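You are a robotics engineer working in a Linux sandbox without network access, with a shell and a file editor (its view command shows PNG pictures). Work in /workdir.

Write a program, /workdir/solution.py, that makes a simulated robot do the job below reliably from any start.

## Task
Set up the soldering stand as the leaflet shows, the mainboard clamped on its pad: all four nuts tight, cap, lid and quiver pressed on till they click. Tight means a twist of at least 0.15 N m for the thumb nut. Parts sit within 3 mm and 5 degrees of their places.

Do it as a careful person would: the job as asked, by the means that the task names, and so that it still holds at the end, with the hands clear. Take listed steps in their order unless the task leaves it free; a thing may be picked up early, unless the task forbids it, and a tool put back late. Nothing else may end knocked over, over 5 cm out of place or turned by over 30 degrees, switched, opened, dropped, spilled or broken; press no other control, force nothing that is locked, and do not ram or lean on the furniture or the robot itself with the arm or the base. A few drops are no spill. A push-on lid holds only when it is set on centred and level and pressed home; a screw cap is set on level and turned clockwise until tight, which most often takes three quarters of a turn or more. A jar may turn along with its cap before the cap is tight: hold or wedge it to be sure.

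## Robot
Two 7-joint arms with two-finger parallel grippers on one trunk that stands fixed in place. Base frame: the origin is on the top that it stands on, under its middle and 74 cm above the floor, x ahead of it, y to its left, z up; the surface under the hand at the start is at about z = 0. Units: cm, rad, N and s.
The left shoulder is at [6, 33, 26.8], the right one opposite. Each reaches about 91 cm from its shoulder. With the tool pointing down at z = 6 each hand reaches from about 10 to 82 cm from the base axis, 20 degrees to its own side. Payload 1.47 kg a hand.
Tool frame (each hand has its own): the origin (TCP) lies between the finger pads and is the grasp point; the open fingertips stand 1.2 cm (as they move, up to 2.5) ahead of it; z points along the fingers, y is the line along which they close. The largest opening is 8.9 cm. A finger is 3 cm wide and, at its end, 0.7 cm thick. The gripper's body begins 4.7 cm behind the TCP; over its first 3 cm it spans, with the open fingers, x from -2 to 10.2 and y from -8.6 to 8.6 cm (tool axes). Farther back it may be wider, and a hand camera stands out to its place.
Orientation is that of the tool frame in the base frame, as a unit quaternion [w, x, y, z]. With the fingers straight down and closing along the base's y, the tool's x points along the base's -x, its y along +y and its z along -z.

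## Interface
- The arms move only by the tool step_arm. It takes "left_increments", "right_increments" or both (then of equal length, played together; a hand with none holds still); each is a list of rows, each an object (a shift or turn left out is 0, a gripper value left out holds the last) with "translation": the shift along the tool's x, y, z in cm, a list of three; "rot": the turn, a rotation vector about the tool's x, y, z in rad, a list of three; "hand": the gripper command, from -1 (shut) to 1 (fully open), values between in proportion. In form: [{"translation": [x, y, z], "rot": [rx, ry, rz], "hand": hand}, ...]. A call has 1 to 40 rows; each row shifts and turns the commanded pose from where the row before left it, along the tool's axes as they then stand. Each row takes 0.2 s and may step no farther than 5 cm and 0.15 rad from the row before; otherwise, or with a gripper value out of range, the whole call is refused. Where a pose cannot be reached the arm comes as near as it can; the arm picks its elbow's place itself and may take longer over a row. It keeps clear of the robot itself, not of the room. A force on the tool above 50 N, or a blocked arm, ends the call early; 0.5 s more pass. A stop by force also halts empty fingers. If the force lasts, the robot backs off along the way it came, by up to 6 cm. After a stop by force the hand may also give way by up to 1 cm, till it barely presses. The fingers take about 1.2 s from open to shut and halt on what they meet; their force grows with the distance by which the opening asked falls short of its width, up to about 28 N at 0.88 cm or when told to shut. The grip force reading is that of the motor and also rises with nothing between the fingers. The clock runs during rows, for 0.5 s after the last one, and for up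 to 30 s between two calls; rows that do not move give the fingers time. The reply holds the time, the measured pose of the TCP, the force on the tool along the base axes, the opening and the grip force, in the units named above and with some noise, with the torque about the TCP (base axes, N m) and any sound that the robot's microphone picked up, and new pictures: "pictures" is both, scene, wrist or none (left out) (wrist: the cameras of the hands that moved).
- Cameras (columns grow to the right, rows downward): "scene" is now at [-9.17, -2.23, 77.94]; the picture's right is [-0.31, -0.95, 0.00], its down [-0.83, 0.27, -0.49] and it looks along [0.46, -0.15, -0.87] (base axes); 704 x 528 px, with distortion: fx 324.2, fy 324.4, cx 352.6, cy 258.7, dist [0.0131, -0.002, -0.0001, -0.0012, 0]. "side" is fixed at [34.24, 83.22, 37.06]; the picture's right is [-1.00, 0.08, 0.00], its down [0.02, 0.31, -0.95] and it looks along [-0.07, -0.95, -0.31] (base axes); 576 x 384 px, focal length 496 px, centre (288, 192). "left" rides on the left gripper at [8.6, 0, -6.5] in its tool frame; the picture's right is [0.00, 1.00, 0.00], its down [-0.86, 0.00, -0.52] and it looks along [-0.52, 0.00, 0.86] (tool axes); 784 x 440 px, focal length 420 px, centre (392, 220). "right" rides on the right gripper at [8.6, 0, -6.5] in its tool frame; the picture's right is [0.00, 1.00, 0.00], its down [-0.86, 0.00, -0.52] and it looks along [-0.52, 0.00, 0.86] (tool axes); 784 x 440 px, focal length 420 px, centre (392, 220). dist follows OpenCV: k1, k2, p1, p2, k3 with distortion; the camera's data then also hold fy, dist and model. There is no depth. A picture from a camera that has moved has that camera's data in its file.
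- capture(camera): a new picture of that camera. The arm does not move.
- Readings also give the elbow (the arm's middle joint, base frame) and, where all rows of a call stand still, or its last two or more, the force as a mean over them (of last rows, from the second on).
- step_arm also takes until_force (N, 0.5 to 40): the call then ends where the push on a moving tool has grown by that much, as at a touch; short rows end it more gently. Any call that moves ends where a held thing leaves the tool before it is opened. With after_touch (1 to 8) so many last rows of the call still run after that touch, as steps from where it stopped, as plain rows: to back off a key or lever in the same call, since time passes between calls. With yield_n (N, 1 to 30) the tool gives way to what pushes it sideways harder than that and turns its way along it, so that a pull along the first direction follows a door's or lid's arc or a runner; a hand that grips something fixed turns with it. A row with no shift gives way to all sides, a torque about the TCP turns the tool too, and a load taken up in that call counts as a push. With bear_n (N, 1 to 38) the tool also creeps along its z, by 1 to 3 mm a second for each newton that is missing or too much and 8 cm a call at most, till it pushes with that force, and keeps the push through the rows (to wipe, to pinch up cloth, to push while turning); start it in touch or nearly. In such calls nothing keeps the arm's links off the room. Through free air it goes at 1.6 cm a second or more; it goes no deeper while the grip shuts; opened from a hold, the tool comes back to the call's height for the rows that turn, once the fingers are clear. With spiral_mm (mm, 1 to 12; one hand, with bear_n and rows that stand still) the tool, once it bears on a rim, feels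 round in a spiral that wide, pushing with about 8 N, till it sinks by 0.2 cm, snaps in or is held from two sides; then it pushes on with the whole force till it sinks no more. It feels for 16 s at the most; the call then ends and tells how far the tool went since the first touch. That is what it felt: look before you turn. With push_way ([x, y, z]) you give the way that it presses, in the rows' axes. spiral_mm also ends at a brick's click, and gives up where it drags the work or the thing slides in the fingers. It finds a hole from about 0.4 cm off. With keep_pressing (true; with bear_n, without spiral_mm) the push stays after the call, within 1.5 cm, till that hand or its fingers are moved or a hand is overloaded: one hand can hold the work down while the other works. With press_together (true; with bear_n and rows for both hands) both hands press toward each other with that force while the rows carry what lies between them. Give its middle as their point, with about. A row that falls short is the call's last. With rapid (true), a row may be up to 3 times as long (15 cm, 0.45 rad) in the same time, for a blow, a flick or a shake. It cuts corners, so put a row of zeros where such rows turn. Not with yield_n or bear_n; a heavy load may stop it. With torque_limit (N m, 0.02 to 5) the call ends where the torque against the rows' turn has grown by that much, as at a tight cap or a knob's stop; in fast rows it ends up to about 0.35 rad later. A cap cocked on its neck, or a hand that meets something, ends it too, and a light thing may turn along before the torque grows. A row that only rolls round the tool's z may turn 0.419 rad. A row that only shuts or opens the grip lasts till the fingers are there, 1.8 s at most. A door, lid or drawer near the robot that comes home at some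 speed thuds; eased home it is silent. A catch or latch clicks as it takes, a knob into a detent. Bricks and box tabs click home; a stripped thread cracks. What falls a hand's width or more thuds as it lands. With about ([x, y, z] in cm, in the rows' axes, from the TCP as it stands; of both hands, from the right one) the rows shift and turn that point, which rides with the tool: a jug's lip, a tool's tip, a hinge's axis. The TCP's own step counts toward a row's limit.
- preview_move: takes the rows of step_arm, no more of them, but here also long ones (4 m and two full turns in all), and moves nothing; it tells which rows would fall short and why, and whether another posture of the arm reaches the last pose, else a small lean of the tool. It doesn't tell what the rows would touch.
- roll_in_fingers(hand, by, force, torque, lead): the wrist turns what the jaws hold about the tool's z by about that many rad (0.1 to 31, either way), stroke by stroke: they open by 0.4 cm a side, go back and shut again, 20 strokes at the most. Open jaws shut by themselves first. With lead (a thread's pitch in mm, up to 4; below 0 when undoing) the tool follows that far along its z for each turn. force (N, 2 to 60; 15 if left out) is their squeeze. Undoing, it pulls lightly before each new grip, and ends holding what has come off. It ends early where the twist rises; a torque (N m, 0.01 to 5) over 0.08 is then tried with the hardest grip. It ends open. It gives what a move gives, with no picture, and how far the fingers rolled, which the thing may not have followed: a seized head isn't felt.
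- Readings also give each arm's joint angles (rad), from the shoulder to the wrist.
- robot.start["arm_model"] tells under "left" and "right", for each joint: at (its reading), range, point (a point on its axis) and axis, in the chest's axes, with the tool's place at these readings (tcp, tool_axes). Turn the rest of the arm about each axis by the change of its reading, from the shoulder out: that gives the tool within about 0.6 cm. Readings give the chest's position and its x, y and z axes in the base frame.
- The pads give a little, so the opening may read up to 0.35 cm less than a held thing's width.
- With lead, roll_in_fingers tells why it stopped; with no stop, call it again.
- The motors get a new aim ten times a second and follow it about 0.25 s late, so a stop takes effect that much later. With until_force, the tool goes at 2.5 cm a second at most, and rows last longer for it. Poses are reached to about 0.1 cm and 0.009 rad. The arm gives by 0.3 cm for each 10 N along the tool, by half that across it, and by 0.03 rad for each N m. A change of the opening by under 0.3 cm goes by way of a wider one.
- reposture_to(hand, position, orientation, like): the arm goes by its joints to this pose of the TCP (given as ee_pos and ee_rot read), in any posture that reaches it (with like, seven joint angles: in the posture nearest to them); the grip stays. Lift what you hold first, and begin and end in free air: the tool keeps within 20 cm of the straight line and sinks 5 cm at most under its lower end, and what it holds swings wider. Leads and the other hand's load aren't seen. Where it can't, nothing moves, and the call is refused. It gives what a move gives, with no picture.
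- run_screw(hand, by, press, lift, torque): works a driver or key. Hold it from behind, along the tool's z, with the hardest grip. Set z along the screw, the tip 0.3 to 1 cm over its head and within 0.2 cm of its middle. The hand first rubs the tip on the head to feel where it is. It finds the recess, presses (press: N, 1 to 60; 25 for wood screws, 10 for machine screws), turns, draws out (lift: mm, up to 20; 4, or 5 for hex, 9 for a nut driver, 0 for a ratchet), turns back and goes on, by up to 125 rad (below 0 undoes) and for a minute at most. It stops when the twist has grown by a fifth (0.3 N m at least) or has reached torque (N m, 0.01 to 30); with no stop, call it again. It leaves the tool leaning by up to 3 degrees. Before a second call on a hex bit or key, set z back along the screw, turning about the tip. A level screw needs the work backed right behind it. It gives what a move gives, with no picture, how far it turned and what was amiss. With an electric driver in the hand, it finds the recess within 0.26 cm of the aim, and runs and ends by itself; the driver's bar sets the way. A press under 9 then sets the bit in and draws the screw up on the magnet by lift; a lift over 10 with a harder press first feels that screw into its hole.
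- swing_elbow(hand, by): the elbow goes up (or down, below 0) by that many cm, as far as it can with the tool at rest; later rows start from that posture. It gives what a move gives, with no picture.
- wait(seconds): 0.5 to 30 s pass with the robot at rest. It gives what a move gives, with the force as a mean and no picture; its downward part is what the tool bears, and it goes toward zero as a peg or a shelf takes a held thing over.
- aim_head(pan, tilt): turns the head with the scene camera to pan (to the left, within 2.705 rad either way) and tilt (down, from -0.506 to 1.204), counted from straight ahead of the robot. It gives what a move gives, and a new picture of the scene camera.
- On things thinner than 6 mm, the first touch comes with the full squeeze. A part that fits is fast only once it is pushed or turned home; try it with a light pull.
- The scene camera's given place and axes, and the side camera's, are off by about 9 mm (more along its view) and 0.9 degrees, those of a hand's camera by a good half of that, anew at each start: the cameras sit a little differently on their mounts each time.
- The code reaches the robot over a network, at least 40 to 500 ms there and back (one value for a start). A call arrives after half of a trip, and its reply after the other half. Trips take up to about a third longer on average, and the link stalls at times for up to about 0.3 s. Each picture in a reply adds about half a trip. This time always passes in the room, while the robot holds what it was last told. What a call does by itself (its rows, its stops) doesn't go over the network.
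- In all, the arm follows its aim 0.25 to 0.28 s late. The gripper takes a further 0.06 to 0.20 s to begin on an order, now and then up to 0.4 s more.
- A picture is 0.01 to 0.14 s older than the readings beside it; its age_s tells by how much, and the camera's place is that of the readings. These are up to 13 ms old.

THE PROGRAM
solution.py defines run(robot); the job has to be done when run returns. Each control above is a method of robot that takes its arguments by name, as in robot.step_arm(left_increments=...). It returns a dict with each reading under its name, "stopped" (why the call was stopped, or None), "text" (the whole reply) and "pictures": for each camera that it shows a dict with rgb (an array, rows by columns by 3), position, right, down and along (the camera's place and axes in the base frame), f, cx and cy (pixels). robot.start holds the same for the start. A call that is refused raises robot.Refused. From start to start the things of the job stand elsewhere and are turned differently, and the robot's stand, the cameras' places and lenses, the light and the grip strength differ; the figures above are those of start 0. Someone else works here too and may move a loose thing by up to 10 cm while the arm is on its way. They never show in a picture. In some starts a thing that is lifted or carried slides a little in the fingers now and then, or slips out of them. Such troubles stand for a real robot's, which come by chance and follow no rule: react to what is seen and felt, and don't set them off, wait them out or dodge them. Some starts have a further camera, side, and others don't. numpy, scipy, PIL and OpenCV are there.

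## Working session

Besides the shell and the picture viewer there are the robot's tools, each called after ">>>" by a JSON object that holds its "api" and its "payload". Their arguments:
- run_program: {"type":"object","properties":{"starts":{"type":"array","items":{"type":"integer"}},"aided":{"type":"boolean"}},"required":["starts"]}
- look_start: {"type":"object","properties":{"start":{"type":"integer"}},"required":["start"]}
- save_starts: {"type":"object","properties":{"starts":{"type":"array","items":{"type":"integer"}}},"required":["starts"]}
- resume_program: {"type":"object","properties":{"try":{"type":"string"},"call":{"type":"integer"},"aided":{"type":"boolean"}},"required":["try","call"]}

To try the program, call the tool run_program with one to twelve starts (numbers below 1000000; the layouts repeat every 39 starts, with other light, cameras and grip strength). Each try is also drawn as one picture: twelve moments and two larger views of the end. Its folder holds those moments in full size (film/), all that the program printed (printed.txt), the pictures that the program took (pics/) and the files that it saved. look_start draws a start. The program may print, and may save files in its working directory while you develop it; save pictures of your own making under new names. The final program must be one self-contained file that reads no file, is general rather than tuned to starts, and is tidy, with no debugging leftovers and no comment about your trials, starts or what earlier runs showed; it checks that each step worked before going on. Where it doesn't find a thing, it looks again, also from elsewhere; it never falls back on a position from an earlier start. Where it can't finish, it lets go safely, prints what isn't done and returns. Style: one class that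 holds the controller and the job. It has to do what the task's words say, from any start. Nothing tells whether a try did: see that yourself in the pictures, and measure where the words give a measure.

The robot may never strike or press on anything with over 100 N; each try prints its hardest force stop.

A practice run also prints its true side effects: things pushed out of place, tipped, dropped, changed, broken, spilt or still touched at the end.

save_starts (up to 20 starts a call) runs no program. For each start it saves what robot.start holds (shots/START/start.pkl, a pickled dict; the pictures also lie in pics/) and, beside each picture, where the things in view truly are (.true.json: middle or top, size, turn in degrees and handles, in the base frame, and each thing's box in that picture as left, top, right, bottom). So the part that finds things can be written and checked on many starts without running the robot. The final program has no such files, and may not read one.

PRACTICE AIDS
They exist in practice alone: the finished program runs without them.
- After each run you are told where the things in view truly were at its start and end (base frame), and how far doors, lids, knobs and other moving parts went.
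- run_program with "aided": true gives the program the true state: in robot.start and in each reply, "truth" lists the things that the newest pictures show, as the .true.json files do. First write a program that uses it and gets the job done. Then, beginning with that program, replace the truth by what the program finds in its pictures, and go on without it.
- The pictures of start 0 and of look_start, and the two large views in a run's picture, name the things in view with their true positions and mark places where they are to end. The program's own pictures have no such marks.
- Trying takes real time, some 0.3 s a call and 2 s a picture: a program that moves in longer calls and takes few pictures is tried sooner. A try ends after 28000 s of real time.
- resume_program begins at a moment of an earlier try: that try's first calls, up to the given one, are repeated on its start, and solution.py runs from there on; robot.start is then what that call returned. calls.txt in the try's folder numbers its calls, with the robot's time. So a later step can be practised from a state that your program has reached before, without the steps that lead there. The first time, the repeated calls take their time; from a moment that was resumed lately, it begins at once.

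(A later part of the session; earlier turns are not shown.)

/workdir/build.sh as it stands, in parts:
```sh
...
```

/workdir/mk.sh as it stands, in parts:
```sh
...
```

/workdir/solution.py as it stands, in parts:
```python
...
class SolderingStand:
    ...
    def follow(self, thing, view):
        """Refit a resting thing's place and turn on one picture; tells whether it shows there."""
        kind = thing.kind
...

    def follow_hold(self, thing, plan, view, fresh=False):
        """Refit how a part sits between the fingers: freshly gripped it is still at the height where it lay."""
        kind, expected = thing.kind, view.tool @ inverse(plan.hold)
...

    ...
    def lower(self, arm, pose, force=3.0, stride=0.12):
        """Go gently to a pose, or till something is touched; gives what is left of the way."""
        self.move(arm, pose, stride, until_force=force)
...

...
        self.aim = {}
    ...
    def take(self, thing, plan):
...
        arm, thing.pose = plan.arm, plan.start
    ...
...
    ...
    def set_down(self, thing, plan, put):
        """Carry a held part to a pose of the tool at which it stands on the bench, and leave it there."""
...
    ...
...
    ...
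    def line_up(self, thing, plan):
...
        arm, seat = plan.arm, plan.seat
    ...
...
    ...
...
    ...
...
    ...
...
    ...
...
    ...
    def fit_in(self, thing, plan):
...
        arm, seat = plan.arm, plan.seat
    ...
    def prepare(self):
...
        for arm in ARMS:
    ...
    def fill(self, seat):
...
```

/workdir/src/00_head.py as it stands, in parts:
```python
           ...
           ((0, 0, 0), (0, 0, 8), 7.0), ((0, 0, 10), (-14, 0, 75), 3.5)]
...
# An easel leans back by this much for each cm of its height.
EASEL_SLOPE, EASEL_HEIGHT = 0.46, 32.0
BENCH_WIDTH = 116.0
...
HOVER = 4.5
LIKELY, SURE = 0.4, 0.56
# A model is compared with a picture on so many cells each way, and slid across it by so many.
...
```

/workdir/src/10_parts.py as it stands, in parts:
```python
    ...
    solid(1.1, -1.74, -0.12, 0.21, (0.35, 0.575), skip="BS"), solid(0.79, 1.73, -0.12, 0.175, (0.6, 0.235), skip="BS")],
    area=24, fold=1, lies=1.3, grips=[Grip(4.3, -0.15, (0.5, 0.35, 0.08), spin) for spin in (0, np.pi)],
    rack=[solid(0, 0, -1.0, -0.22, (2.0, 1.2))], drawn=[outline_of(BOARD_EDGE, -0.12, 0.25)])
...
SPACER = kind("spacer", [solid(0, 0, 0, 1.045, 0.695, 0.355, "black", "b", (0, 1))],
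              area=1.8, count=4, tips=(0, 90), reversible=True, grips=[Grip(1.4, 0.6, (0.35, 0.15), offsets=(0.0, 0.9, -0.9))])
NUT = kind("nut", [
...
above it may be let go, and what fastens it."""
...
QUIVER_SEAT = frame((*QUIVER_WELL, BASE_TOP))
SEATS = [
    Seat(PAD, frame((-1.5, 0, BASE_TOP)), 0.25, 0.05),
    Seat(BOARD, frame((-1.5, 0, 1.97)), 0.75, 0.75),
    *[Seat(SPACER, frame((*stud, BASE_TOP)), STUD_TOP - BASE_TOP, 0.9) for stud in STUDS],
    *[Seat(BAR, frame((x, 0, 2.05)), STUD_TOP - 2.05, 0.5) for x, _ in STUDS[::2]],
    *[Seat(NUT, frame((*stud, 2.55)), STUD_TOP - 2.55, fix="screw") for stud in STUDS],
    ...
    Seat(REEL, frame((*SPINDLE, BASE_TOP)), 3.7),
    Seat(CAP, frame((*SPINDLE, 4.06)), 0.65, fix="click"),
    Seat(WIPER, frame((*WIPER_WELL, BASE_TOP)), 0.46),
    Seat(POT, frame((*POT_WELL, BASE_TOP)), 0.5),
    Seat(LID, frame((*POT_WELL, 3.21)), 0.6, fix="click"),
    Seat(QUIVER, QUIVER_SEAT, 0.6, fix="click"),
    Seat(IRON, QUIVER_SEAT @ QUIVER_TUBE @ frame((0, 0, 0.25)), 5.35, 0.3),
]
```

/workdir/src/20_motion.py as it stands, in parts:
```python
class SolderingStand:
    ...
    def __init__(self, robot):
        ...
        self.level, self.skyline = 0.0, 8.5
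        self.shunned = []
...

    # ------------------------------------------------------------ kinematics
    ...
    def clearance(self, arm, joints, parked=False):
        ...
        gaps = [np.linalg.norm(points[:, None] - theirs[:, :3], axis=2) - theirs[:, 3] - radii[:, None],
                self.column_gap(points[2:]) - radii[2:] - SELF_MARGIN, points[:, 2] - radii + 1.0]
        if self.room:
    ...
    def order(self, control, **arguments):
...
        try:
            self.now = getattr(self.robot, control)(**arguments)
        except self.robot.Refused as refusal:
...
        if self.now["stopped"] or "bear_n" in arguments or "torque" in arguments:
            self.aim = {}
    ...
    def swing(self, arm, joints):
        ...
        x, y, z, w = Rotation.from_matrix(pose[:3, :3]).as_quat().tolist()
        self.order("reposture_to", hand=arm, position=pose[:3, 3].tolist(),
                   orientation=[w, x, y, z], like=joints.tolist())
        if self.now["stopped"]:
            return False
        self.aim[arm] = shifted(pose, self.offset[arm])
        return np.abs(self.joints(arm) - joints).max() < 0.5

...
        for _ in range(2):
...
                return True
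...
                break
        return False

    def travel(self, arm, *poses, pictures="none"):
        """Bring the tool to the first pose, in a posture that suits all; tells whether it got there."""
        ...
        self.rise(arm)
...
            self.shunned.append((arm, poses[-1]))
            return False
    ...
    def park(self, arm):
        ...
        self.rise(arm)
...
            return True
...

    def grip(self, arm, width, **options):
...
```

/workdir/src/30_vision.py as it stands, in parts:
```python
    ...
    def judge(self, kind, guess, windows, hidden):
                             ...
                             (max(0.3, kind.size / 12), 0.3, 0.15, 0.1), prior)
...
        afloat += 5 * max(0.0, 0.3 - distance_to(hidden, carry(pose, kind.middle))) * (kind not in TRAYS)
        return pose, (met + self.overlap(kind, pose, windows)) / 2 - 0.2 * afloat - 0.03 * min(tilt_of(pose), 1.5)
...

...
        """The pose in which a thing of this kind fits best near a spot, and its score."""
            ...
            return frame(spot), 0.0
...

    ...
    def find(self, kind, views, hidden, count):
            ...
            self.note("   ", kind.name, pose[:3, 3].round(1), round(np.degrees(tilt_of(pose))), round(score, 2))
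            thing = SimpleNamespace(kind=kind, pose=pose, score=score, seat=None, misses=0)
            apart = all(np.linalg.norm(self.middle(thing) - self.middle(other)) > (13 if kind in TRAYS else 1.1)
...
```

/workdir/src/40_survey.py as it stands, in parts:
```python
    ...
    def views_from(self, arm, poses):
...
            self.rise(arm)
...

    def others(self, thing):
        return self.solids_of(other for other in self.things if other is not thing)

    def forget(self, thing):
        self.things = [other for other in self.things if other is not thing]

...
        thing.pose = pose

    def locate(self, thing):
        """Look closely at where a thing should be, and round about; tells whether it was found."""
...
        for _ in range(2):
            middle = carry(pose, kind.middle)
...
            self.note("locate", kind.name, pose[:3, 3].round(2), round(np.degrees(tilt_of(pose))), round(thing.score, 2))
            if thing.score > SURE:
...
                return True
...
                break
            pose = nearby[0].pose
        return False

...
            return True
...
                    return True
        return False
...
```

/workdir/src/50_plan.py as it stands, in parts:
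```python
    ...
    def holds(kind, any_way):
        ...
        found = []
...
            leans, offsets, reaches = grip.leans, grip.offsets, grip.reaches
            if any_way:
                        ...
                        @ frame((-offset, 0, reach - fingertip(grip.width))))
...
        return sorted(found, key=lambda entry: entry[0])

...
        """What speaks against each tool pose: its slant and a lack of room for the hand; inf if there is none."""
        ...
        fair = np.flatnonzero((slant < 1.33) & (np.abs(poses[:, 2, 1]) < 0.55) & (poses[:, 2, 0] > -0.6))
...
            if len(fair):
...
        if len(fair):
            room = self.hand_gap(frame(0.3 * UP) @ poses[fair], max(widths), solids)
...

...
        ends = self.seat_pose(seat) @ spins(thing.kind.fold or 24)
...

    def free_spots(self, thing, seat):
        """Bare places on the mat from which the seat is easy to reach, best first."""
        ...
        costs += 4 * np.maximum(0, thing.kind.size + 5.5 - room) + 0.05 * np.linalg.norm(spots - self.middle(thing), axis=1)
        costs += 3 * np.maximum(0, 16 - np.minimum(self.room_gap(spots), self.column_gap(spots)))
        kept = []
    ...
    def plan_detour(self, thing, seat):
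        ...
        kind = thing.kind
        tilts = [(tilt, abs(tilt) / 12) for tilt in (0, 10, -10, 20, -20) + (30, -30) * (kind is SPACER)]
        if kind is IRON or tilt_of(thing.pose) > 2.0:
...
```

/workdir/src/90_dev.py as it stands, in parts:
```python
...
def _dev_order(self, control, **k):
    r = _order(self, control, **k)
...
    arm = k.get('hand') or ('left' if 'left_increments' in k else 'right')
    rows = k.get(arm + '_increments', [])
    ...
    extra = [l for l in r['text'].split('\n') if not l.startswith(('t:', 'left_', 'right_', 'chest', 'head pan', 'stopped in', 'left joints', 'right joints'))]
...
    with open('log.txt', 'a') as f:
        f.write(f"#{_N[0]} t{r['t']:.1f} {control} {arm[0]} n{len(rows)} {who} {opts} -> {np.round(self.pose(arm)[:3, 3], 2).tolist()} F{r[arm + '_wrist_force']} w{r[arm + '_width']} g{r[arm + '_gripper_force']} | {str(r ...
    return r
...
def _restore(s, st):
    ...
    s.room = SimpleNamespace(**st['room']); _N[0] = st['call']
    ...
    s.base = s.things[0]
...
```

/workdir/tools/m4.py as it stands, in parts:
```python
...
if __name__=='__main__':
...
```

```bash
cd /workdir && cp -r src /tmp/src_ctx3 && python3 - <<'E'
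def sub(p,a,b,n=1):
    t=open(p).read();assert t.count(a)>=1,(p,a);open(p,'w').write(t.replace(a,b) if n==0 else t.replace(a,b,n))
P='src/10_parts.py'
sub(P,'grips=[Grip(4.3, -0.1, (0.35, 0.2), spin) for spin in (0, np.pi)],','grips=[Grip(4.3, -0.15, (0.5, 0.35, 0.08), spin) for spin in (0, np.pi)],')
sub(P,'Seat(BOARD, frame((-1.5, 0, 1.97)), 0.25, 0.25)','Seat(BOARD, frame((-1.5, 0, 1.97)), 0.75, 0.75)')
sub(P,'STUD_TOP - BASE_TOP, 0.1) for stud','STUD_TOP - BASE_TOP, 0.9) for stud')
sub(P,'STUD_TOP - 2.05, 0.4)','STUD_TOP - 2.05, 0.5)')
sub(P,'Seat(CAP, frame((*SPINDLE, 4.0)), 0.7,','Seat(CAP, frame((*SPINDLE, 4.06)), 0.65,')
sub(P,'Seat(LID, frame((*POT_WELL, 3.1)), 0.7,','Seat(LID, frame((*POT_WELL, 3.21)), 0.6,')
sub(P,'frame((0, 0, 0.52)), 5.05)','frame((0, 0, 0.25)), 5.35, 0.3)')
sub(P,'Grip(1.4, 0.6, (0.3, 0.0), offsets=(0.0, 0.9, -0.9))','Grip(1.4, 0.6, (0.35, 0.15), offsets=(0.0, 0.9, -0.9))')

M='src/20_motion.py'
sub(M,'        self.shunned = []\n','        self.shunned = []\n        self.sounds = []\n')
sub(M,'self.column_gap(points[2:]) - radii[2:], points','self.column_gap(points[2:]) - radii[2:] - SELF_MARGIN, points')
sub(M,'''        self.now = getattr(self.robot, control)(**arguments)
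        if self.now''','''        """Call one of the robot's controls; a refusal counts as a stop."""
        try:
            self.now = getattr(self.robot, control)(**arguments)
        except self.robot.Refused as refusal:
            self.now = dict(self.now, stopped=f"refused: {refusal}", pictures={}, heard=None)
        self.sounds += [self.now["heard"]] if self.now.get("heard") else []
        if self.now''')
sub(M,'''        try:
            self.order("reposture_to", hand=arm, position=pose[:3, 3].tolist(),
                       orientation=[w, x, y, z], like=joints.tolist())
        except self.robot.Refused as refusal:
            self.note("refused", str(refusal)[:200])
            return False
        if self.now["stopped"]:
''','''        self.order("reposture_to", hand=arm, position=pose[:3, 3].tolist(),
                   orientation=[w, x, y, z], like=joints.tolist())
        if self.now["stopped"]:
''')
sub(M,'''    def travel(self''','''    def assume(self, arm, joints):
        """Go by a free way to a posture, anew from wherever a leg ends otherwise than planned."""
        for _ in range(2):
            way = self.route(arm, self.joints(arm), joints)
            if way and all(self.swing(arm, leg) for leg in way):
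                return True
            if way is None or self.now["stopped"]:
                break
        return False

    def travel(self''')
sub(M,'''        way = self.route(arm, self.joints(arm), postures[0])
        if way is None or not all(self.swing(arm, joints) for joints in way):
''','''        if not self.assume(arm, postures[0]):
''')
sub(M,'''        way = self.route(arm, self.joints(arm), rest)
        if way and all(self.swing(arm, joints) for joints in way):
            return True
        self.rise(arm, 25.0)
        return self.swing(arm, rest)
''','''        if self.assume(arm, rest):
            return True
        self.rise(arm, 20.0)
        return self.assume(arm, rest) or self.swing(arm, rest)
''')
sub('src/00_head.py','# An easel leans','# The robot keeps so much farther from its own columns than the balls need.\nSELF_MARGIN = 2.4\n# An easel leans')

V='src/30_vision.py'
sub(V,'''        lowest = carry(pose, kind.hull)[:, 2].min() - self.level
        afloat = max(0.0, -0.3 - lowest, lowest - max(kind.lies, BASE_TOP) - 0.4)
''','''        hull = carry(pose, kind.hull)
        lowest = hull[:, 2].min() - self.level
        afloat = max(0.0, -0.3 - lowest, min(lowest - max(kind.lies, 1.0), distance_to(hidden, hull[::3]).min()) - 0.4)
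''')
sub(V,'''    def identify(self, kind, views, spot, hidden, tries=3):''','''    def identify(self, kind, views, spot, hidden, tries=3, known=()):''')
sub(V,'''        return max((self.judge(kind, guess, windows, hidden) for guess in self.guesses(kind, windows, spot, tries)),
                   key=lambda result: result[1])''','''        guesses = [*known, *self.guesses(kind, windows, spot, tries)]
        return max((self.judge(kind, guess, windows, hidden) for guess in guesses), key=lambda result: result[1])''')
sub(V,'score=score, seat=None)','score=score, seat=None, misses=0)')

S='src/40_survey.py'
sub(S,'if poses and self.width(arm) < OPEN - 0.5:','if poses and self.width(arm) < OPEN - 0.5 and not len(self.load[arm]):')
t=open(S).read();a=t.index('    def others(self, thing):')
open(S,'w').write(t[:a]+'''    def others(self, thing):
        return self.solids_of(other for other in self.things if other is not thing)

    def forget(self, thing):
        self.things = [other for other in self.things if other is not thing]

    def relocate(self, thing, pose):
        """Note a thing's new pose; the base takes along what is seated on it."""
        for other in self.things if thing is self.base else ():
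            if other.seat:
                other.pose = pose @ inverse(thing.pose) @ other.pose
        thing.pose = pose

    def locate(self, thing):
        """Look closely at where a thing should be, and round about; tells whether it was found."""
        kind, pose = thing.kind, thing.pose
        hidden = NOTHING if thing is self.base else self.others(thing)
        for _ in range(2):
            middle = carry(pose, kind.middle)
            views = self.views_on(middle, thing, max(21.0, 2.2 * kind.size))
            pose, thing.score = self.identify(kind, views, middle, hidden, tries=5, known=[pose])
            self.note("locate", kind.name, pose[:3, 3].round(2), round(np.degrees(tilt_of(pose))), round(thing.score, 2))
            if thing.score > SURE:
                self.relocate(thing, self.settled(kind, pose))
                return True
            nearby = self.find(kind, views, hidden, 1)
            if not nearby or nearby[0].score < SURE - 0.1:
                break
            pose = nearby[0].pose
        return False

    def find_base(self):
        """Look for the base where it was, or else all over the workplace."""
        if self.locate(self.base):
            return True
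        for aside in SWEEPS:
            for found in self.find(BASE, self.sweep(aside), NOTHING, 1):
                self.relocate(self.base, found.pose)
                if self.locate(self.base):
                    return True
        return False

    def seek(self, kind):
        """A loose thing of a kind, looked at closely; None if several sweeps show none."""
        for aside in (None, *SWEEPS):
            if aside is None:
                guesses = [thing for thing in self.things if thing.kind is kind and thing.seat is None]
            else:
                sure = self.solids_of(thing for thing in self.things if thing.seat or thing.score > SURE + 0.1)
                guesses = self.find(kind, self.sweep(aside), sure, 4)
            for thing in sorted(guesses, key=lambda thing: 0.2 * thing.misses - thing.score):
                self.forget(thing)
                if self.locate(thing):
                    self.things.append(thing)
                    return thing
        return None
''')
sub('src/00_head.py','HOVER = 4.5\n','SWEEPS = (0.0, -11.0, 9.0)\nHOVER = 4.5\n')

L='src/50_plan.py'
sub(L,'        for grip in kind.grips:\n','        for rank, grip in enumerate(kind.grips):\n')
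sub(L,'''                found.append((0.4 * abs(offset) + 1.2 * (reaches[0] - reach), grip.width, hold))''',
'''                cost = 0.4 * abs(offset) + 1.5 * (reaches[0] - reach) + 0.15 * rank
                found.append((cost + (0 if any_way else 0.15 * leans.index(lean)), grip.width, hold))''')
sub(L,'def pose_costs(self, poses, widths, solids):','def pose_costs(self, poses, widths, solids, need=0.07):')
sub(L,'''        for width in widths:
            fair = fair[self.hand_gap(poses[fair], width, solids) > 0.07] if len(fair) else fair
''','''        for width, above in [*product(widths, [0.0]), *product([max(widths)], (2.0, HOVER))]:
            if len(fair):
                fair = fair[self.hand_gap(frame(above * UP) @ poses[fair], width, solids) > need]
''')
sub(L,'''    def free_spots(self''','''    def replan_end(self, thing, plan):
        """Choose anew how a held part is turned in its seat; tells whether the arm can bring it there."""
        seat = plan.seat
        ends = self.seat_pose(seat) @ spins(thing.kind.fold or 24)
        puts = ends @ plan.hold
        costs = self.pose_costs(frame(UP * seat.drop) @ puts, (plan.width,), self.obstacles(thing, ends[0, :3, 3]), -0.15)
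        _, best = self.handiest(plan.arm, puts, costs, ends[0, :3, 2] * (seat.entry + 1.5), {})
        plan.end = plan.end if best is None else ends[best]
        return best is not None

    def free_spots(self''')
sub(L,'costs += 2 * np.maximum(0, 14 - ','costs += 3 * np.maximum(0, 16 - ')
sub(L,'for tilt in (0, 10, -10, 20, -20)]','for tilt in (0, 10, -10, 20, -20) + (30, -30) * (kind is SPACER)]')
E
cat > src/60_handle.py <<'E'

    # ------------------------------------------------------- taking and putting

    def follow(self, thing, view):
        """Refit a resting thing's place and turn on one picture; tells whether it shows there."""
        kind = thing.kind
        weights = np.array([0, 0, 1e3 if kind is BASE else 1e5, 1e7, 1e7, 0])
        nudges = [(0.3 * x, 0.3 * y, 0, 0) for x, y in ((1, 0), (-1, 0), (0, 1), (0, -1))]
        pose, met = self.refit(kind, view, self.others(thing), (thing.pose, np.eye(4), weights), nudges)
        self.note("follow", kind.name, (pose - thing.pose)[:3, 3].round(2), round(yaw_of(pose @ inverse(thing.pose)), 3), round(met, 2))
        if met < (0.5 if kind is BASE else 0.42):
            return False
        self.relocate(thing, pose)
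        return True

    def follow_hold(self, thing, plan, view, fresh=False):
        """Refit how a part sits between the fingers: freshly gripped it is still at the height where it lay."""
        kind, expected = thing.kind, view.tool @ inverse(plan.hold)
        if fresh:
            weights = np.array([1e2, 2e3, 1e5, 1e5, 2e4, 1e3])
            nudges = [(0, y, 0, turn) for y in (0, 0.2, -0.2) for turn in (0, 0.06, -0.06) if kind.fold]
            nudges += [(0.3, 0, 0, 0), (-0.3, 0, 0, 0)]
        else:
            weights = np.array([3e3, 2e3, 3e3, 1e5, 2e4, 1e3])
            nudges = [(0, 0, 0.35, 0), (0.35, 0, 0, 0), (-0.35, 0, 0, 0), (0, 0, 0.7, 0)]
        pose, met = self.refit(kind, view, NOTHING, (expected, view.tool, weights), nudges)
        self.note("hold", kind.name, carry(inverse(view.tool) @ pose, kind.middle).round(2), 'change', (carry(inverse(view.tool) @ pose, kind.middle) - carry(inverse(plan.hold), kind.middle)).round(2), turn_of(inverse(view.tool) @ pose @ inverse(expected) @ view.tool).round(3), round(met, 2))
        if met > 0.35:
            plan.hold = inverse(pose) @ view.tool
        return met > 0.35

    def holding(self, plan):
        return plan.width - 0.6 < self.width(plan.arm) < plan.width + 0.35

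    def lower(self, arm, pose, force=3.0, stride=0.12):
        """Go gently to a pose, or till something is touched; gives what is left of the way."""
        self.move(arm, pose, stride, until_force=force)
        return pose[:3, 3] - self.pose(arm)[:3, 3]

    def push(self, arm, shift, force, stride=0.12):
        """Go gently by a shift from where the tool is, or till the hand meets a force."""
        self.aim = {}
        self.lower(arm, shifted(self.pose(arm), shift), force, stride)

    def let_go(self, arm, width, way=UP):
        self.grip(arm, width)
        self.load[arm] = np.zeros((0, 3))
        self.move(arm, shifted(self.pose(arm), way * HOVER), 1.0, pictures="wrist")

    def take(self, thing, plan):
        """Grip a part as planned and lift it; tells whether the hand got it."""
        arm, thing.pose = plan.arm, plan.start
        pick = thing.pose @ plan.hold
        way = unit(UP - pick[:3, 1] * pick[2, 1])
        if not self.travel(arm, shifted(pick, way * HOVER), pick):
            return False
        self.grip(arm, plan.opening, pictures="wrist")
        if not self.follow(thing, self.look(arm)):
            return False
        if not self.close_on(thing, plan, way):
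            self.shunned.append((arm, pick))
            self.let_go(arm, plan.opening, way)
            return False
        view = self.look(arm)
        hand = inverse(view.tool) @ thing.pose
        gripped = UP * carry(plan.hold, UP * fingertip(plan.width))[2]
        plan.hold = inverse(shifted(hand, (0, -carry(hand, gripped)[1], 0)))
        self.follow_hold(thing, plan, view, fresh=True)
        thing.pose, plan.pick = view.tool @ inverse(plan.hold), self.pose(arm)
        self.load[arm] = carry(inverse(plan.hold), thing.kind.hull[::7])
        self.lower(arm, shifted(plan.pick, way * HOVER), 9.0, 0.45)
        if self.now["stopped"] and self.holding(plan) and (self.pose(arm) - plan.pick)[2, 3] < HOVER - 1:
            self.lower(arm, plan.pick)
            self.let_go(arm, plan.opening, way)
            return False
        return True

    def close_on(self, thing, plan, way):
        """Lower the open fingers round a part and shut them; tells whether it is between them."""
        arm, pick = plan.arm, thing.pose @ plan.hold
        self.lower(arm, shifted(pick, way * 1.4), 4.0, 0.5)
        if self.now["stopped"]:
            return False
        short = -self.lower(arm, pick) @ way
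        if short > 0.12 and not self.now["stopped"]:
            self.push(arm, -way * short, 3.0)
        if (self.pose(arm) - pick)[:3, 3] @ way > 0.35:
            return False
        self.grip(arm, 0.0, pictures="wrist")
        return self.holding(plan)

    def set_down(self, thing, plan, put):
        """Carry a held part to a pose of the tool at which it stands on the bench, and leave it there."""
        arm = plan.arm
        if self.travel(arm, shifted(put, UP * 1.5), put) and self.holding(plan):
            self.lower(arm, shifted(put, UP * -0.4), 2.0)
            thing.pose = self.pose(arm) @ inverse(plan.hold)
            self.let_go(arm, plan.width + 0.8)

    def free_hand(self, thing, plan):
        """Put down a part that is still held, where it came from or on the bare mat; or note where it fell."""
        arm, lowest = plan.arm, carry(plan.pick @ inverse(plan.hold), thing.kind.hull)[:, 2].min()
        if self.holding(plan):
            self.set_down(thing, plan, plan.pick)
        for spot in self.free_spots(thing, SEATS[0]) if len(self.load[arm]) and self.holding(plan) else ():
            for turn in spins(4):
                if len(self.load[arm]) and self.holding(plan):
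                    lifted = shifted(plan.pick, -np.r_[plan.pick[:2, 3], lowest - self.level])
                    self.set_down(thing, plan, shifted(turn @ lifted, spot))
        if len(self.load[arm]):
            if self.holding(plan):
                self.push(arm, -UP * self.pose(arm)[2, 3], 3.0, 0.4)
                self.let_go(arm, plan.width + 0.8)
            self.load[arm] = np.zeros((0, 3))
            below = self.pose(arm) @ inverse(plan.hold)
            thing.pose = shifted(below, UP * (self.level - carry(below, thing.kind.hull)[:, 2].min()))

    # ------------------------------------------------------ seating and fastening

    def line_up(self, thing, plan):
        """Bring a held part over its seat and sight both; tells whether it is ready to go in."""
        arm, seat = plan.arm, plan.seat
        base_fresh = False
        for _ in range(4):
            put = plan.end @ plan.hold
            there = self.travel(arm, shifted(put, plan.end[:3, 2] * (seat.entry + 1.5)), put, pictures="wrist")
            if not self.holding(plan):
                return False
            if there:
                view, end = self.look(arm), inverse(self.base.pose) @ plan.end
                if not self.follow_hold(thing, plan, view):
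                    return False
                if self.follow(self.base, view) or base_fresh:
                    plan.end = self.base.pose @ end
                    return True
                base_fresh = self.find_base()
            if not (self.holding(plan) and self.replan_end(thing, plan)):
                return False
        return False

    def insert(self, plan):
        """Feel a part that is lined up into its seat, as far as it goes freely; tells whether it went in."""
        arm, seat, put, way = plan.arm, plan.seat, plan.end @ plan.hold, plan.end[:3, 2]
        slack = seat.drop + {None: 0.13, "click": 0.35, "screw": seat.entry + 0.2}[seat.fix]

        def short():
            self.note("   short", (self.pose(arm) - put)[:3, 3].round(2), self.now[arm + "_wrist_force"], str(self.now["stopped"])[26:70], self.now.get("heard") or "")
            return (self.pose(arm) - put)[:3, 3] @ way

        self.lower(arm, shifted(put, way * (seat.entry + 0.5)), 4.0, 0.3)
        if not self.now["stopped"]:
            self.lower(arm, shifted(put, way * -0.3), stride=0.12 if seat.entry < 3 else 0.2)
        left = short()
        for feel in (False, True, False):
            if not self.holding(plan) or left > seat.entry + 0.4:
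                return False
            if feel and (left > slack or seat.fix == "screw"):
                self.play(arm, [{}] * 3, bear_n=8.0, spiral_mm=3.5, push_way=(-way @ self.pose(arm)[:3, :3]).tolist())
                left = short()
            elif left > slack:
                self.push(arm, -way * (left + 0.5), 7.0)
                left = short()
        return self.holding(plan) and (seat.entry - 0.45 if seat.fix == "screw" else -0.6) < left <= slack

    def clicked(self):
        return bool(self.sounds) and any(word in self.sounds[-1] for word in ("snap", "click"))

    def press_home(self, plan):
        """Press a held part that is in its seat till it clicks."""
        for force in (12.0, 17.0, 22.0):
            if not self.clicked():
                self.push(plan.arm, -plan.end[:3, 2] * (0.5 + force / 25), force, 0.08)
                self.note("   pressed", force, (self.pose(plan.arm) - plan.end @ plan.hold)[:3, 3].round(2), self.now[plan.arm + "_wrist_force"], str(self.now["stopped"])[26:70], self.sounds)
        return self.clicked()

    def screw_down(self, plan):
        """Run a held nut down its stud and tighten it; one that jams early is run off again."""
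        arm, rolled, stops = plan.arm, 0.0, 0
        while stops < 2 and rolled < 2 * NUT_RUN:
            self.order("roll_in_fingers", hand=arm, by=31.0, force=15.0, torque=NUT_TORQUE, lead=NUT_PITCH)
            stroke = abs(self.now.get("fingers rolled", 0.0))
            tight = "twist" in (self.now["stopped"] or "")
            self.note("   rolled", stroke, (self.pose(arm) - plan.end @ plan.hold)[:3, 3].round(2), self.now["stopped"], self.now.get("heard") or "")
            if not tight and (self.now["stopped"] or stroke < 1.0):
                return False
            rolled += stroke
            stops = stops + 1 if tight and (stops == 0 or stroke < 1.5) else int(tight)
        if stops and rolled < 0.6 * NUT_RUN:
            for _ in range(int(rolled / 12) + 1):
                self.order("roll_in_fingers", hand=arm, by=-12.0, force=25.0, lead=-NUT_PITCH)
            return False
        return stops > 0

    def sits(self, thing, seat, view):
        """Whether a part shows at its seat: in one picture or, failing that, in two more."""
        expected = thing.pose
        for _ in range(2):
            off = inverse(expected) @ thing.pose if self.follow(thing, view) else None
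            if off is not None and np.linalg.norm(off[:3, 3]) < 0.2 and np.linalg.norm(turn_of(off)) < 0.06:
                return True
            thing.pose = expected
            end = inverse(self.base.pose) @ expected
            if not self.follow(self.base, view):
                break
            thing.pose = expected = self.base.pose @ end
        return self.examine(thing, self.views_on(self.middle(thing), thing))

    def examine(self, thing, views):
        """Whether some views show a part within the job's tolerance of where it is believed to be."""
        kind, end = thing.kind, inverse(self.base.pose) @ thing.pose
        level = self.base.pose, np.eye(4), np.array([0, 0, 0, 1e6, 1e6, 0])
        pose, met = self.fit(BASE, self.base.pose, views, self.others(self.base), (0.5, 0.3, 0.15, 0.1), level)
        if met > 0.5:
            self.relocate(self.base, pose)
        expected = self.base.pose @ end
        loose = expected, np.eye(4), np.array([10, 10, 10, 2e3, 2e3, 10])
        thing.pose, met = self.fit(kind, expected, views, self.others(thing), (0.4, 0.25, 0.15, 0.1, 0.07), loose)
        off = np.linalg.norm(carry(thing.pose, kind.middle) - carry(expected, kind.middle))
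        turned = np.linalg.norm(turn_of(inverse(expected) @ thing.pose))
        self.note("examine", kind.name, (carry(thing.pose, kind.middle) - carry(expected, kind.middle)).round(2), round(np.degrees(turned), 1), round(met, 2))
        return met > 0.42 and off < (0.6 if kind is IRON else 0.3) and turned < np.radians(6)

    def fit_in(self, thing, plan):
        """Carry a held part to its seat, put it in, fasten it and let go; tells whether it sits."""
        arm, seat = plan.arm, plan.seat
        for _ in range(3):
            if not self.line_up(thing, plan):
                return False
            self.sounds = []
            if self.insert(plan):
                break
            if not self.holding(plan):
                return False
            self.lower(arm, shifted(plan.end @ plan.hold, plan.end[:3, 2] * (seat.entry + 1.5)), 9.0, 0.4)
        else:
            return False
        fast = self.press_home(plan) if seat.fix == "click" else self.screw_down(plan) if seat.fix else True
        if thing.kind is IRON:
            self.skyline = 19.5
        self.let_go(arm, plan.width + 0.8, -self.pose(arm)[:3, 2] if thing.kind is IRON else UP)
        thing.pose = plan.end
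        if self.sits(thing, seat, self.look(arm)) and fast:
            thing.pose, thing.seat = self.base.pose @ seat.pose @ frame(turn=UP * yaw_of(inverse(self.seat_pose(seat)) @ plan.end)), seat
        return thing.seat is seat

    # ------------------------------------------------------------------ the job

    def prepare(self):
        """Get to know the room, the cameras and where everything lies; tells whether the base was found."""
        for arm in ARMS:
            self.park(arm)
        self.measure_room()
        for aside in SWEEPS:
            views = self.sweep(aside)
            self.map_mat(views)
            self.things = self.find(BASE, views, NOTHING, 1)
            if self.things:
                self.base = self.things[0]
                for arm in ARMS:
                    if arm not in self.calibrated:
                        self.calibrate(arm)
            if len(self.calibrated) == 2 or (self.things and self.calibrated and aside == SWEEPS[-1]):
                self.take_stock(views)
                return True
        return False

    def fill(self, seat):
        """Bring a part into a seat, by way of the bare mat if it lies awkwardly; tells whether that worked."""
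        for _ in range(7):
            thing = self.seek(seat.kind)
            if thing is None:
                return False
            thing.misses += 1
            plan = self.plan_direct(thing, seat) or self.plan_detour(thing, seat)
            self.note("plan", seat.kind.name, *(() if plan is None else (plan.arm, 'direct' if plan.seat else 'detour', round(plan.cost, 2), inverse(plan.hold)[:3, 3].round(2), 'lean', round(np.degrees(np.pi - tilt_of(plan.hold))), 'slants', [round(np.degrees(np.pi - tilt_of(p @ plan.hold))) for p in (plan.start, plan.end)], 'to', plan.end[:3, 3].round(1), round(np.degrees(tilt_of(plan.end))))))
            if plan is None or not self.take(thing, plan):
                continue
            if plan.seat is None and self.holding(plan):
                thing.misses -= 1
                self.set_down(thing, plan, plan.end @ plan.hold)
            elif self.holding(plan) and self.fit_in(thing, plan):
                return True
            if len(self.load[plan.arm]):
                self.free_hand(thing, plan)
        return False
E
python3 - <<'E'
def sub(p,a,b):
    t=open(p).read();assert t.count(a)>=1,(p,a);open(p,'w').write(t.replace(a,b,1))
sub('/workdir/src/10_parts.py','QUIVER_SEAT = frame','# A nut runs down its stud by so many rad, at this pitch (mm), and is tightened to this torque (N m).\nNUT_RUN, NUT_PITCH, NUT_TORQUE = 38.0, 1.0, 0.25\nQUIVER_SEAT = frame')
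D='/workdir/src/90_dev.py'
sub(D,"    _N[0] += 1; _TEXTS.append(r['text'])\n","    refused = str(r['stopped']).startswith('refused')\n    _N[0] += not refused\n")
sub(D,"    with open('log.txt', 'a') as f:\n","""    if refused: extra = []
    if control == 'reposture_to':
        q = self.joints(arm)
        extra.append(f"q{q.round(2).tolist()}")
        if refused or np.abs(q - k['like']).max() > .1:
            extra.append(f"LIKE{np.round(k['like'], 2).tolist()} pos{np.round(k['position'], 1).tolist()} other{self.joints(self.other(arm)).round(2).tolist()}")
            self.note('POSTURE', r['stopped'], *extra)
    elif r['stopped'] and 'as much as was asked' not in r['stopped'] and 'sank' not in r['stopped'] and 'twist' not in r['stopped'] or 'reach' in r['text'] or r.get('heard') not in (None, 'snap'):
        self.note('ODD', control, who, r['stopped'], *extra)
    with open('log.txt', 'a') as f:
""")
sub(D,"SimpleNamespace(**dict(t, kind=","SimpleNamespace(**dict({'misses': 0}, **t) | dict(kind=")
E
./mk.sh ex4.py && echo ok; ls runs/008_start13; cat tools/t_surv.py | head -30; cat tools/starts.py
```

```text
ok
calls.txt
film
film.png
pics
printed.txt
solution.py
survey.pkl
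from vis import *
NAMES={'soldering stand base':BASE,'small heat pad':PAD,'customer mainboard':BOARD,'black spacer':SPACER,'clamp bar':BAR,'large solder reel':REEL,'sealed rosin tin':TIN,'brass wool pot':POT,'tip wiper':WIPER,'cordless iron':IRON,'thumb nut':NUT}
ims=[]
for n in map(int,sys.argv[1:]):
    s,V=survey(n);t0=time.time();things=[];log=[];s.note=lambda *a:log.append(a)
    out=[]
    for k in KINDS:
        log.clear();f=s.find(k,V,s.solids_of(things),k.count);things+=f
        out.append(f"{k.name}:"+','.join(f'{t.score:.2f}' for t in f)+('!!!' if len(f)<k.count else '')+(f'({log[len(f)][-1]})' if len(log)>len(f) else ''))
    print(n,round(time.time()-t0),' '.join(out))
    for t in things:
        v=max(V,key=lambda v:-abs(s.pixels(v,s.middle(t))[1]-170));ims.append(draw(s,v,t.kind,t.pose,size=150 ,txt=f'{n} {t.kind.name} {np.degrees(tilt_of(t.pose)):.0f} z{t.pose[2,3]:.1f}'))
    while len(ims)%12: ims.append(np.zeros((150,150,3),np.uint8))
mont(ims,12,'/workdir/view/a.png')
import pickle,sys
print('STARTS=',{n:(lambda d:list(d['left_ee_pos'])+list(d['right_ee_pos']))(pickle.load(open(f'/workdir/shots/{n}/start.pkl','rb'))) for n in map(int,sys.argv[1:])})
```

```bash
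cd /workdir
cat > tools/t_plan.py <<'E'
from vis import *
import pickle
def stock(n):
    s,V=survey(n);s.note=lambda *a:None;s.level=0.
    f=f'/workdir/tools/stock_{n}.pkl'
    if not os.path.exists(f):
        s.mat=np.zeros(FLOOR.shape[:2],bool);room=s.room;s.map_mat(V);s.things=s.find(BASE,V,NOTHING,1);s.base=s.things[0];s.base.pose=laid_flat(s.base.pose,0);s.take_stock(V)
        solution._dump(s,f)
    solution._restore(s,load(f));s.calibrated=set(ARMS)
    for t in s.things[1:]:
        lo=carry(t.pose,t.kind.hull)[:,2].min();lev=t.kind.lies if len(t.kind.rack) else s.level_under(s.middle(t))
        if tilt_of(t.pose)<.2 or t.kind.reversible and tilt_of(t.pose)>2.9: t.pose=laid_flat(t.pose,lev-t.kind.hull[:,2].min())
        else: t.pose=s.settled(t.kind,shifted(t.pose,UP*(lev-lo)))
    return s
def show(p):
    return 'NONE' if p is None else f"{p.arm[0]} c{p.cost:.1f} sl{[round(np.degrees(np.pi-tilt_of(q@p.hold))) for q in (p.start,p.end)]}"+('' if p.seat else f" DETOUR off{inverse(p.hold)[:3,3].round(1)} to{p.end[:2,3].round()} tilt{np.degrees(tilt_of(p.end)):.0f}")
if __name__=='__main__':
  for n in map(int,sys.argv[1:]):
    s=stock(n);out=[];T=time.time()
    for seat in SEATS:
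        c=[t for t in s.things if t.kind is seat.kind and t.seat is None]
        if not c: out.append(f'{seat.kind.name}: MISSING');continue
        t=max(c,key=lambda t:t.score)
        for _ in range(3):
            t0=time.time();p=s.plan_direct(t,seat) or s.plan_detour(t,seat);dt=time.time()-t0
            if p is None or not p.seat or p.cost>1.5 or dt>5: out.append(f"{seat.kind.name}@{s.middle(t)[:2].round()} t{np.degrees(tilt_of(t.pose)):.0f} {show(p)} {dt:.0f}s")
            if p is None or p.seat: break
            t.pose=laid_flat(p.end,0) if tilt_of(p.end)<1 else p.end
        t.pose,t.seat=(p.end if p else s.seat_pose(seat)),seat
    print(n,s.base.pose[:2,3].round(),round(np.degrees(yaw_of(s.base.pose))),f'{time.time()-T:.0f}s','\n   '+'\n   '.join(out),flush=True)
E
cd tools; (python3 t_plan.py 13 15 25 27 28 32 > /tmp/a.txt 2>&1 &) ; timeout 560 python3 t_plan.py 8 21 20 7 29 30 > /tmp/b.txt 2>&1; sleep 15; cat /tmp/a.txt /tmp/b.txt
```

```text
13 [33. -2.] -90 33s 
   spacer@[52. 23.] t87 l c5.3 sl[3, 70] DETOUR off[-1.7  0.   2.4] to[57. 37.] tilt20 2s
   nut@[12.  2.] t0 r c1.3 sl[10, 10] DETOUR off[0.1 0.  2.9] to[20.  0.] tilt0 12s
   nut@[15. 35.] t0 r c5.0 sl[70, 70] DETOUR off[-1.9  0.   2.1] to[ 55. -40.] tilt0 11s
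   quiver@[ 60. -28.] t0 r c2.8 sl[20, 20] 1s
   iron@[ 30. -40.] t90 l c5.0 sl[21, 50] 1s
15 [32.  8.] -87 46s 
   spacer@[13. 26.] t0 l c5.0 sl[70, 70] DETOUR off[-1.7  0.   2.3] to[18. 15.] tilt0 23s
   nut@[48. 45.] t40 l c1.6 sl[20, 20] DETOUR off[-0.3  0.   2.9] to[57. 47.] tilt0 2s
   wiper@[11. -6.] t0 l c1.5 sl[10, 10] DETOUR off[-0.5  0.   2.9] to[16. 15.] tilt0 17s
   iron@[ 33. -27.] t90 l c3.8 sl[15, 50] 1s
25 [29. -6.] 10 44s 
   nut@[ 5. 20.] t0 r c1.9 sl[10, 10] DETOUR off[-0.6  0.   3.1] to[ 40. -52.] tilt0 10s
   nut@[29. 11.] t40 l c1.6 sl[20, 20] DETOUR off[-0.3  0.   2.9] to[23.  6.] tilt0 10s
   reel@[ 17. -28.] t0 l c2.7 sl[20, 20] 7s
   wiper@[ 55. -35.] t0 r c1.7 sl[10, 10] 0s
   quiver@[ 17. -38.] t0 r c2.4 sl[30, 30] DETOUR off[ 0.9 -0.   4.3] to[ 54. -53.] tilt0 10s
   iron@[ 29. -42.] t90 r c5.5 sl[33, 50] 1s
27 [34.  7.] -90 16s 
   pad@[23. 47.] t0 l c1.6 sl[10, 10] 0s
   mainboard@[22. 36.] t0 l c3.2 sl[30, 20] DETOUR off[1.  0.  1.7] to[57. 45.] tilt10 7s
   mainboard@[57. 45.] t0 NONE 2s
   nut@[53. 36.] t39 l c1.7 sl[39, 0] DETOUR off[-1.1  0.   2.7] to[36. 54.] tilt0 3s
   iron@[ 33. -27.] t90 l c3.8 sl[15, 50] 1s
28 [ 23. -23.] -90 147s 
   pad@[37. 19.] t0 l c1.8 sl[10, 10] 0s
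   mainboard@[17.  1.] t0 l c4.3 sl[50, 40] DETOUR off[-1.   0.   1.8] to[50. 13.] tilt10 8s
   mainboard@[50. 13.] t0 NONE 2s
   spacer@[40. -4.] t0 r c4.8 sl[40, 40] DETOUR off[-1.5  0.   2.6] to[ 48. -64.] tilt0 6s
   spacer@[24. -5.] t88 l c3.9 sl[68, 10] DETOUR off[-0.9  0.   2.7] to[48. 15.] tilt10 4s
   spacer@[20.  6.] t88 r c4.2 sl[12, 70] DETOUR off[-1.3  0.   2.5] to[ -6. -67.] tilt10 3s
   nut@[28. 22.] t0 l c0.6 sl[0, 0] DETOUR off[-1.1  0.   2.7] to[48. 15.] tilt0 3s
   nut@[  2. -11.] t0 NONE 61s
   nut@[10. 20.] t17 r c2.6 sl[15, 10] DETOUR off[-1.   0.   3.1] to[ -6. -67.] tilt0 7s
   nut@[ -6. -67.] t0 r c0.0 sl[0, 0] DETOUR off[0.  0.  2.7] to[ -6. -67.] tilt0 1s
   nut@[ -6. -67.] t0 r c0.0 sl[0, 0] DETOUR off[0.  0.  2.7] to[ -6. -67.] tilt0 1s
   tin@[  4. -18.] t90 NONE 18s
   wiper@[ 36. -15.] t0 NONE 4s
   quiver@[  6. -17.] t0 l c4.2 sl[60, 60] DETOUR off[-1.8  0.   2.4] to[51. 13.] tilt0 16s
   iron@[ 24. -61.] t90 r c2.0 sl[48, 17] 0s
8 [ 36. -26.] -87 8s 
   nut@[ 20. -24.] t18 l c1.8 sl[18, 0] 0s
   nut@[ 20. -34.] t28 r c2.3 sl[28, 0] DETOUR off[1.1 0.  3.1] to[ 15. -68.] tilt0 4s
   quiver@[ 23. -35.] t0 r c2.7 sl[20, 20] 1s
   iron@[ 33. -62.] t90 r c1.9 sl[48, 17] 0s
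21 [32.  8.] 91 25s 
   pad@[21. 45.] t0 l c2.0 sl[20, 20] DETOUR off[1.3 0.  2.3] to[38. 53.] tilt0 2s
   spacer@[ 5. 19.] t0 r c1.8 sl[10, 10] 5s
   spacer@[21. 37.] t0 r c2.2 sl[10, 10] 4s
   quiver@[ 18. -27.] t80 NONE 12s
   iron@[ 31. -29.] t90 l c4.2 sl[15, 54] 1s
20 [ 28. -37.] -90 66s 
   pad@[19.  3.] t0 l c2.4 sl[10, 10] 0s
   mainboard@[ 22. -15.] t0 l c1.9 sl[10, 10] 0s
   spacer@[ 15. -33.] t0 r c5.1 sl[70, 70] DETOUR off[-1.7  0.   2.3] to[53.  1.] tilt0 24s
   spacer@[ 16. -39.] t0 r c2.7 sl[30, 30] DETOUR off[1.4 0.  2.7] to[  0. -69.] tilt0 24s
   spacer@[  0. -69.] t0 r c2.3 sl[20, 20] 3s
   spacer@[ 24. -13.] t83 NONE 4s
   nut@[ 39. -25.] t17 l c2.4 sl[17, 0] 1s
   nut@[40.  7.] t18 r c1.6 sl[18, 0] 0s
   nut@[51. -7.] t0 r c0.0 sl[0, 0] DETOUR off[0.  0.  2.7] to[ -1. -69.] tilt0 2s
   nut@[ -1. -69.] t0 r c0.0 sl[0, 0] DETOUR off[0.  0.  2.7] to[ -1. -69.] tilt0 1s
   nut@[ -1. -69.] t0 r c0.0 sl[0, 0] DETOUR off[0.  0.  2.7] to[ -1. -69.] tilt0 1s
   wiper@[ 42. -46.] t0 r c1.8 sl[10, 10] 1s
   iron@[ 17. -76.] t90 r c2.0 sl[48, 17] 0s
7 [ 29. -22.] 0 45s 
   nut@[55. -3.] t0 r c1.5 sl[10, 10] DETOUR off[1.2 0.  2.6] to[ 22. -72.] tilt0 7s
   nut@[ 22. -72.] t0 r c0.0 sl[0, 0] DETOUR off[0.  0.  2.7] to[ 22. -72.] tilt0 1s
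   nut@[ 22. -72.] t0 r c0.0 sl[0, 0] DETOUR off[0.  0.  2.7] to[ 22. -72.] tilt0 1s
   tin@[ 31. -69.] t0 r c0.0 sl[0, 0] DETOUR off[0. 0. 3.] to[17. 15.] tilt0 6s
   tin@[17. 15.] t0 l c1.8 sl[10, 10] 6s
   reel@[ 38. -55.] t0 r c1.9 sl[20, 20] 5s
   cap@[ 49. -51.] t0 r c2.2 sl[10, 10] 1s
   lid@[ 15. -44.] t0 r c2.8 sl[30, 30] DETOUR off[1.4 0.  2.6] to[ 13. -69.] tilt0 11s
   iron@[ 32. -62.] t90 r c2.3 sl[30, 35] 0s
29 [28.  6.] -90 22s 
   pad@[23. 41.] t0 l c2.2 sl[20, 20] DETOUR off[1.3 0.  2.3] to[ 17. -15.] tilt0 2s
   nut@[14. 26.] t0 r c2.5 sl[20, 20] DETOUR off[0.3 0.  3.1] to[ 58. -32.] tilt0 17s
   wiper@[ 18. -24.] t0 l c1.7 sl[10, 10] 1s
   iron@[ 35. -27.] t90 l c3.2 sl[30, 35] 1s
30 [27. -7.] -90 108s 
   spacer@[7. 9.] t0 r c2.4 sl[20, 20] 5s
   spacer@[10. -1.] t0 l c3.0 sl[30, 30] DETOUR off[1.4 0.  2.7] to[54. 18.] tilt0 26s
   nut@[30. 35.] t0 l c0.7 sl[0, 0] DETOUR off[-1.1  0.   2.7] to[53. 32.] tilt0 4s
   nut@[11.  3.] t0 l c2.0 sl[20, 20] DETOUR off[0.3 0.  3.1] to[55. 17.] tilt0 15s
   nut@[ 7. 20.] t0 r c2.3 sl[20, 20] DETOUR off[0.3 0.  3.1] to[ 44. -55.] tilt0 10s
   tin@[41.  6.] t87 l c2.7 sl[17, 70] DETOUR off[-1.9  0.   2.2] to[55. 17.] tilt0 5s
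   reel@[ 18. -39.] t0 r c1.9 sl[30, 30] DETOUR off[1.5 0.  2.4] to[ -8. -19.] tilt0 30s
   cap@[ 17. -32.] t0 l c3.1 sl[30, 30] DETOUR off[1.5 0.  2.7] to[54. 26.] tilt0 7s
   iron@[ 29. -42.] t90 r c5.5 sl[33, 50] 1s
```

```bash
cd /workdir && cat > ex6.py <<'E'
def run(robot):
    s=SolderingStand(robot);n=_which(robot,STARTS);out=[]
    try:
        for a in ARMS: s.park(a)
        s.measure_room();arm='right'
        cases={1:[((0,0),0.),((0,0),-1.2)],2:[((6,33),-1.3),((6,33),-.6)],4:[((6,-33),0.),((6,-33),1.1)],5:[((0,0),-.6),((6,33),-1.75)]}[n]
        for c,d in cases:
            c=np.array([*c,0.]);u=np.array([np.cos(d),np.sin(d),0]);R=26. if d!=-1.2 else 20.
            for yaw in np.arange(8)*np.pi/4:
                p0=hand_down(c+u*R+UP*16,d+yaw)
                if not s.travel(arm,p0): print('no',c,d,yaw);continue
                for z in (2.5,13.):
                    for lean in (0,-.35,.45):
                        p1=hand_down(c+u*R+UP*z,d+yaw,lean);ch=inverse(s.pose(arm))@p1
                        rows=[{'translation':ch[:3,3].tolist(),'rot':turn_of(ch).tolist()}]+[{'translation':(-.55*u@p1[:3,:3]).tolist()}]*38
                        try: r=robot.preview_move(right_increments=rows)
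                        except robot.Refused as e: r={'text':'refused '+str(e)}
                        if len(out)<2: print(r)
                        out.append(dict(c=c,u=u,d=d,yaw=yaw,z=z,lean=lean,p1=p1,q=s.joints(arm),other=s.joints('left'),text=r['text']))
                _pickle.dump(out,open('prev.pkl','wb'))
    finally: print(' '*3000)
E
./mk.sh ex6.py "" "$(python3 tools/starts.py 1 2 4 5)"
```

```text
(no output)
```

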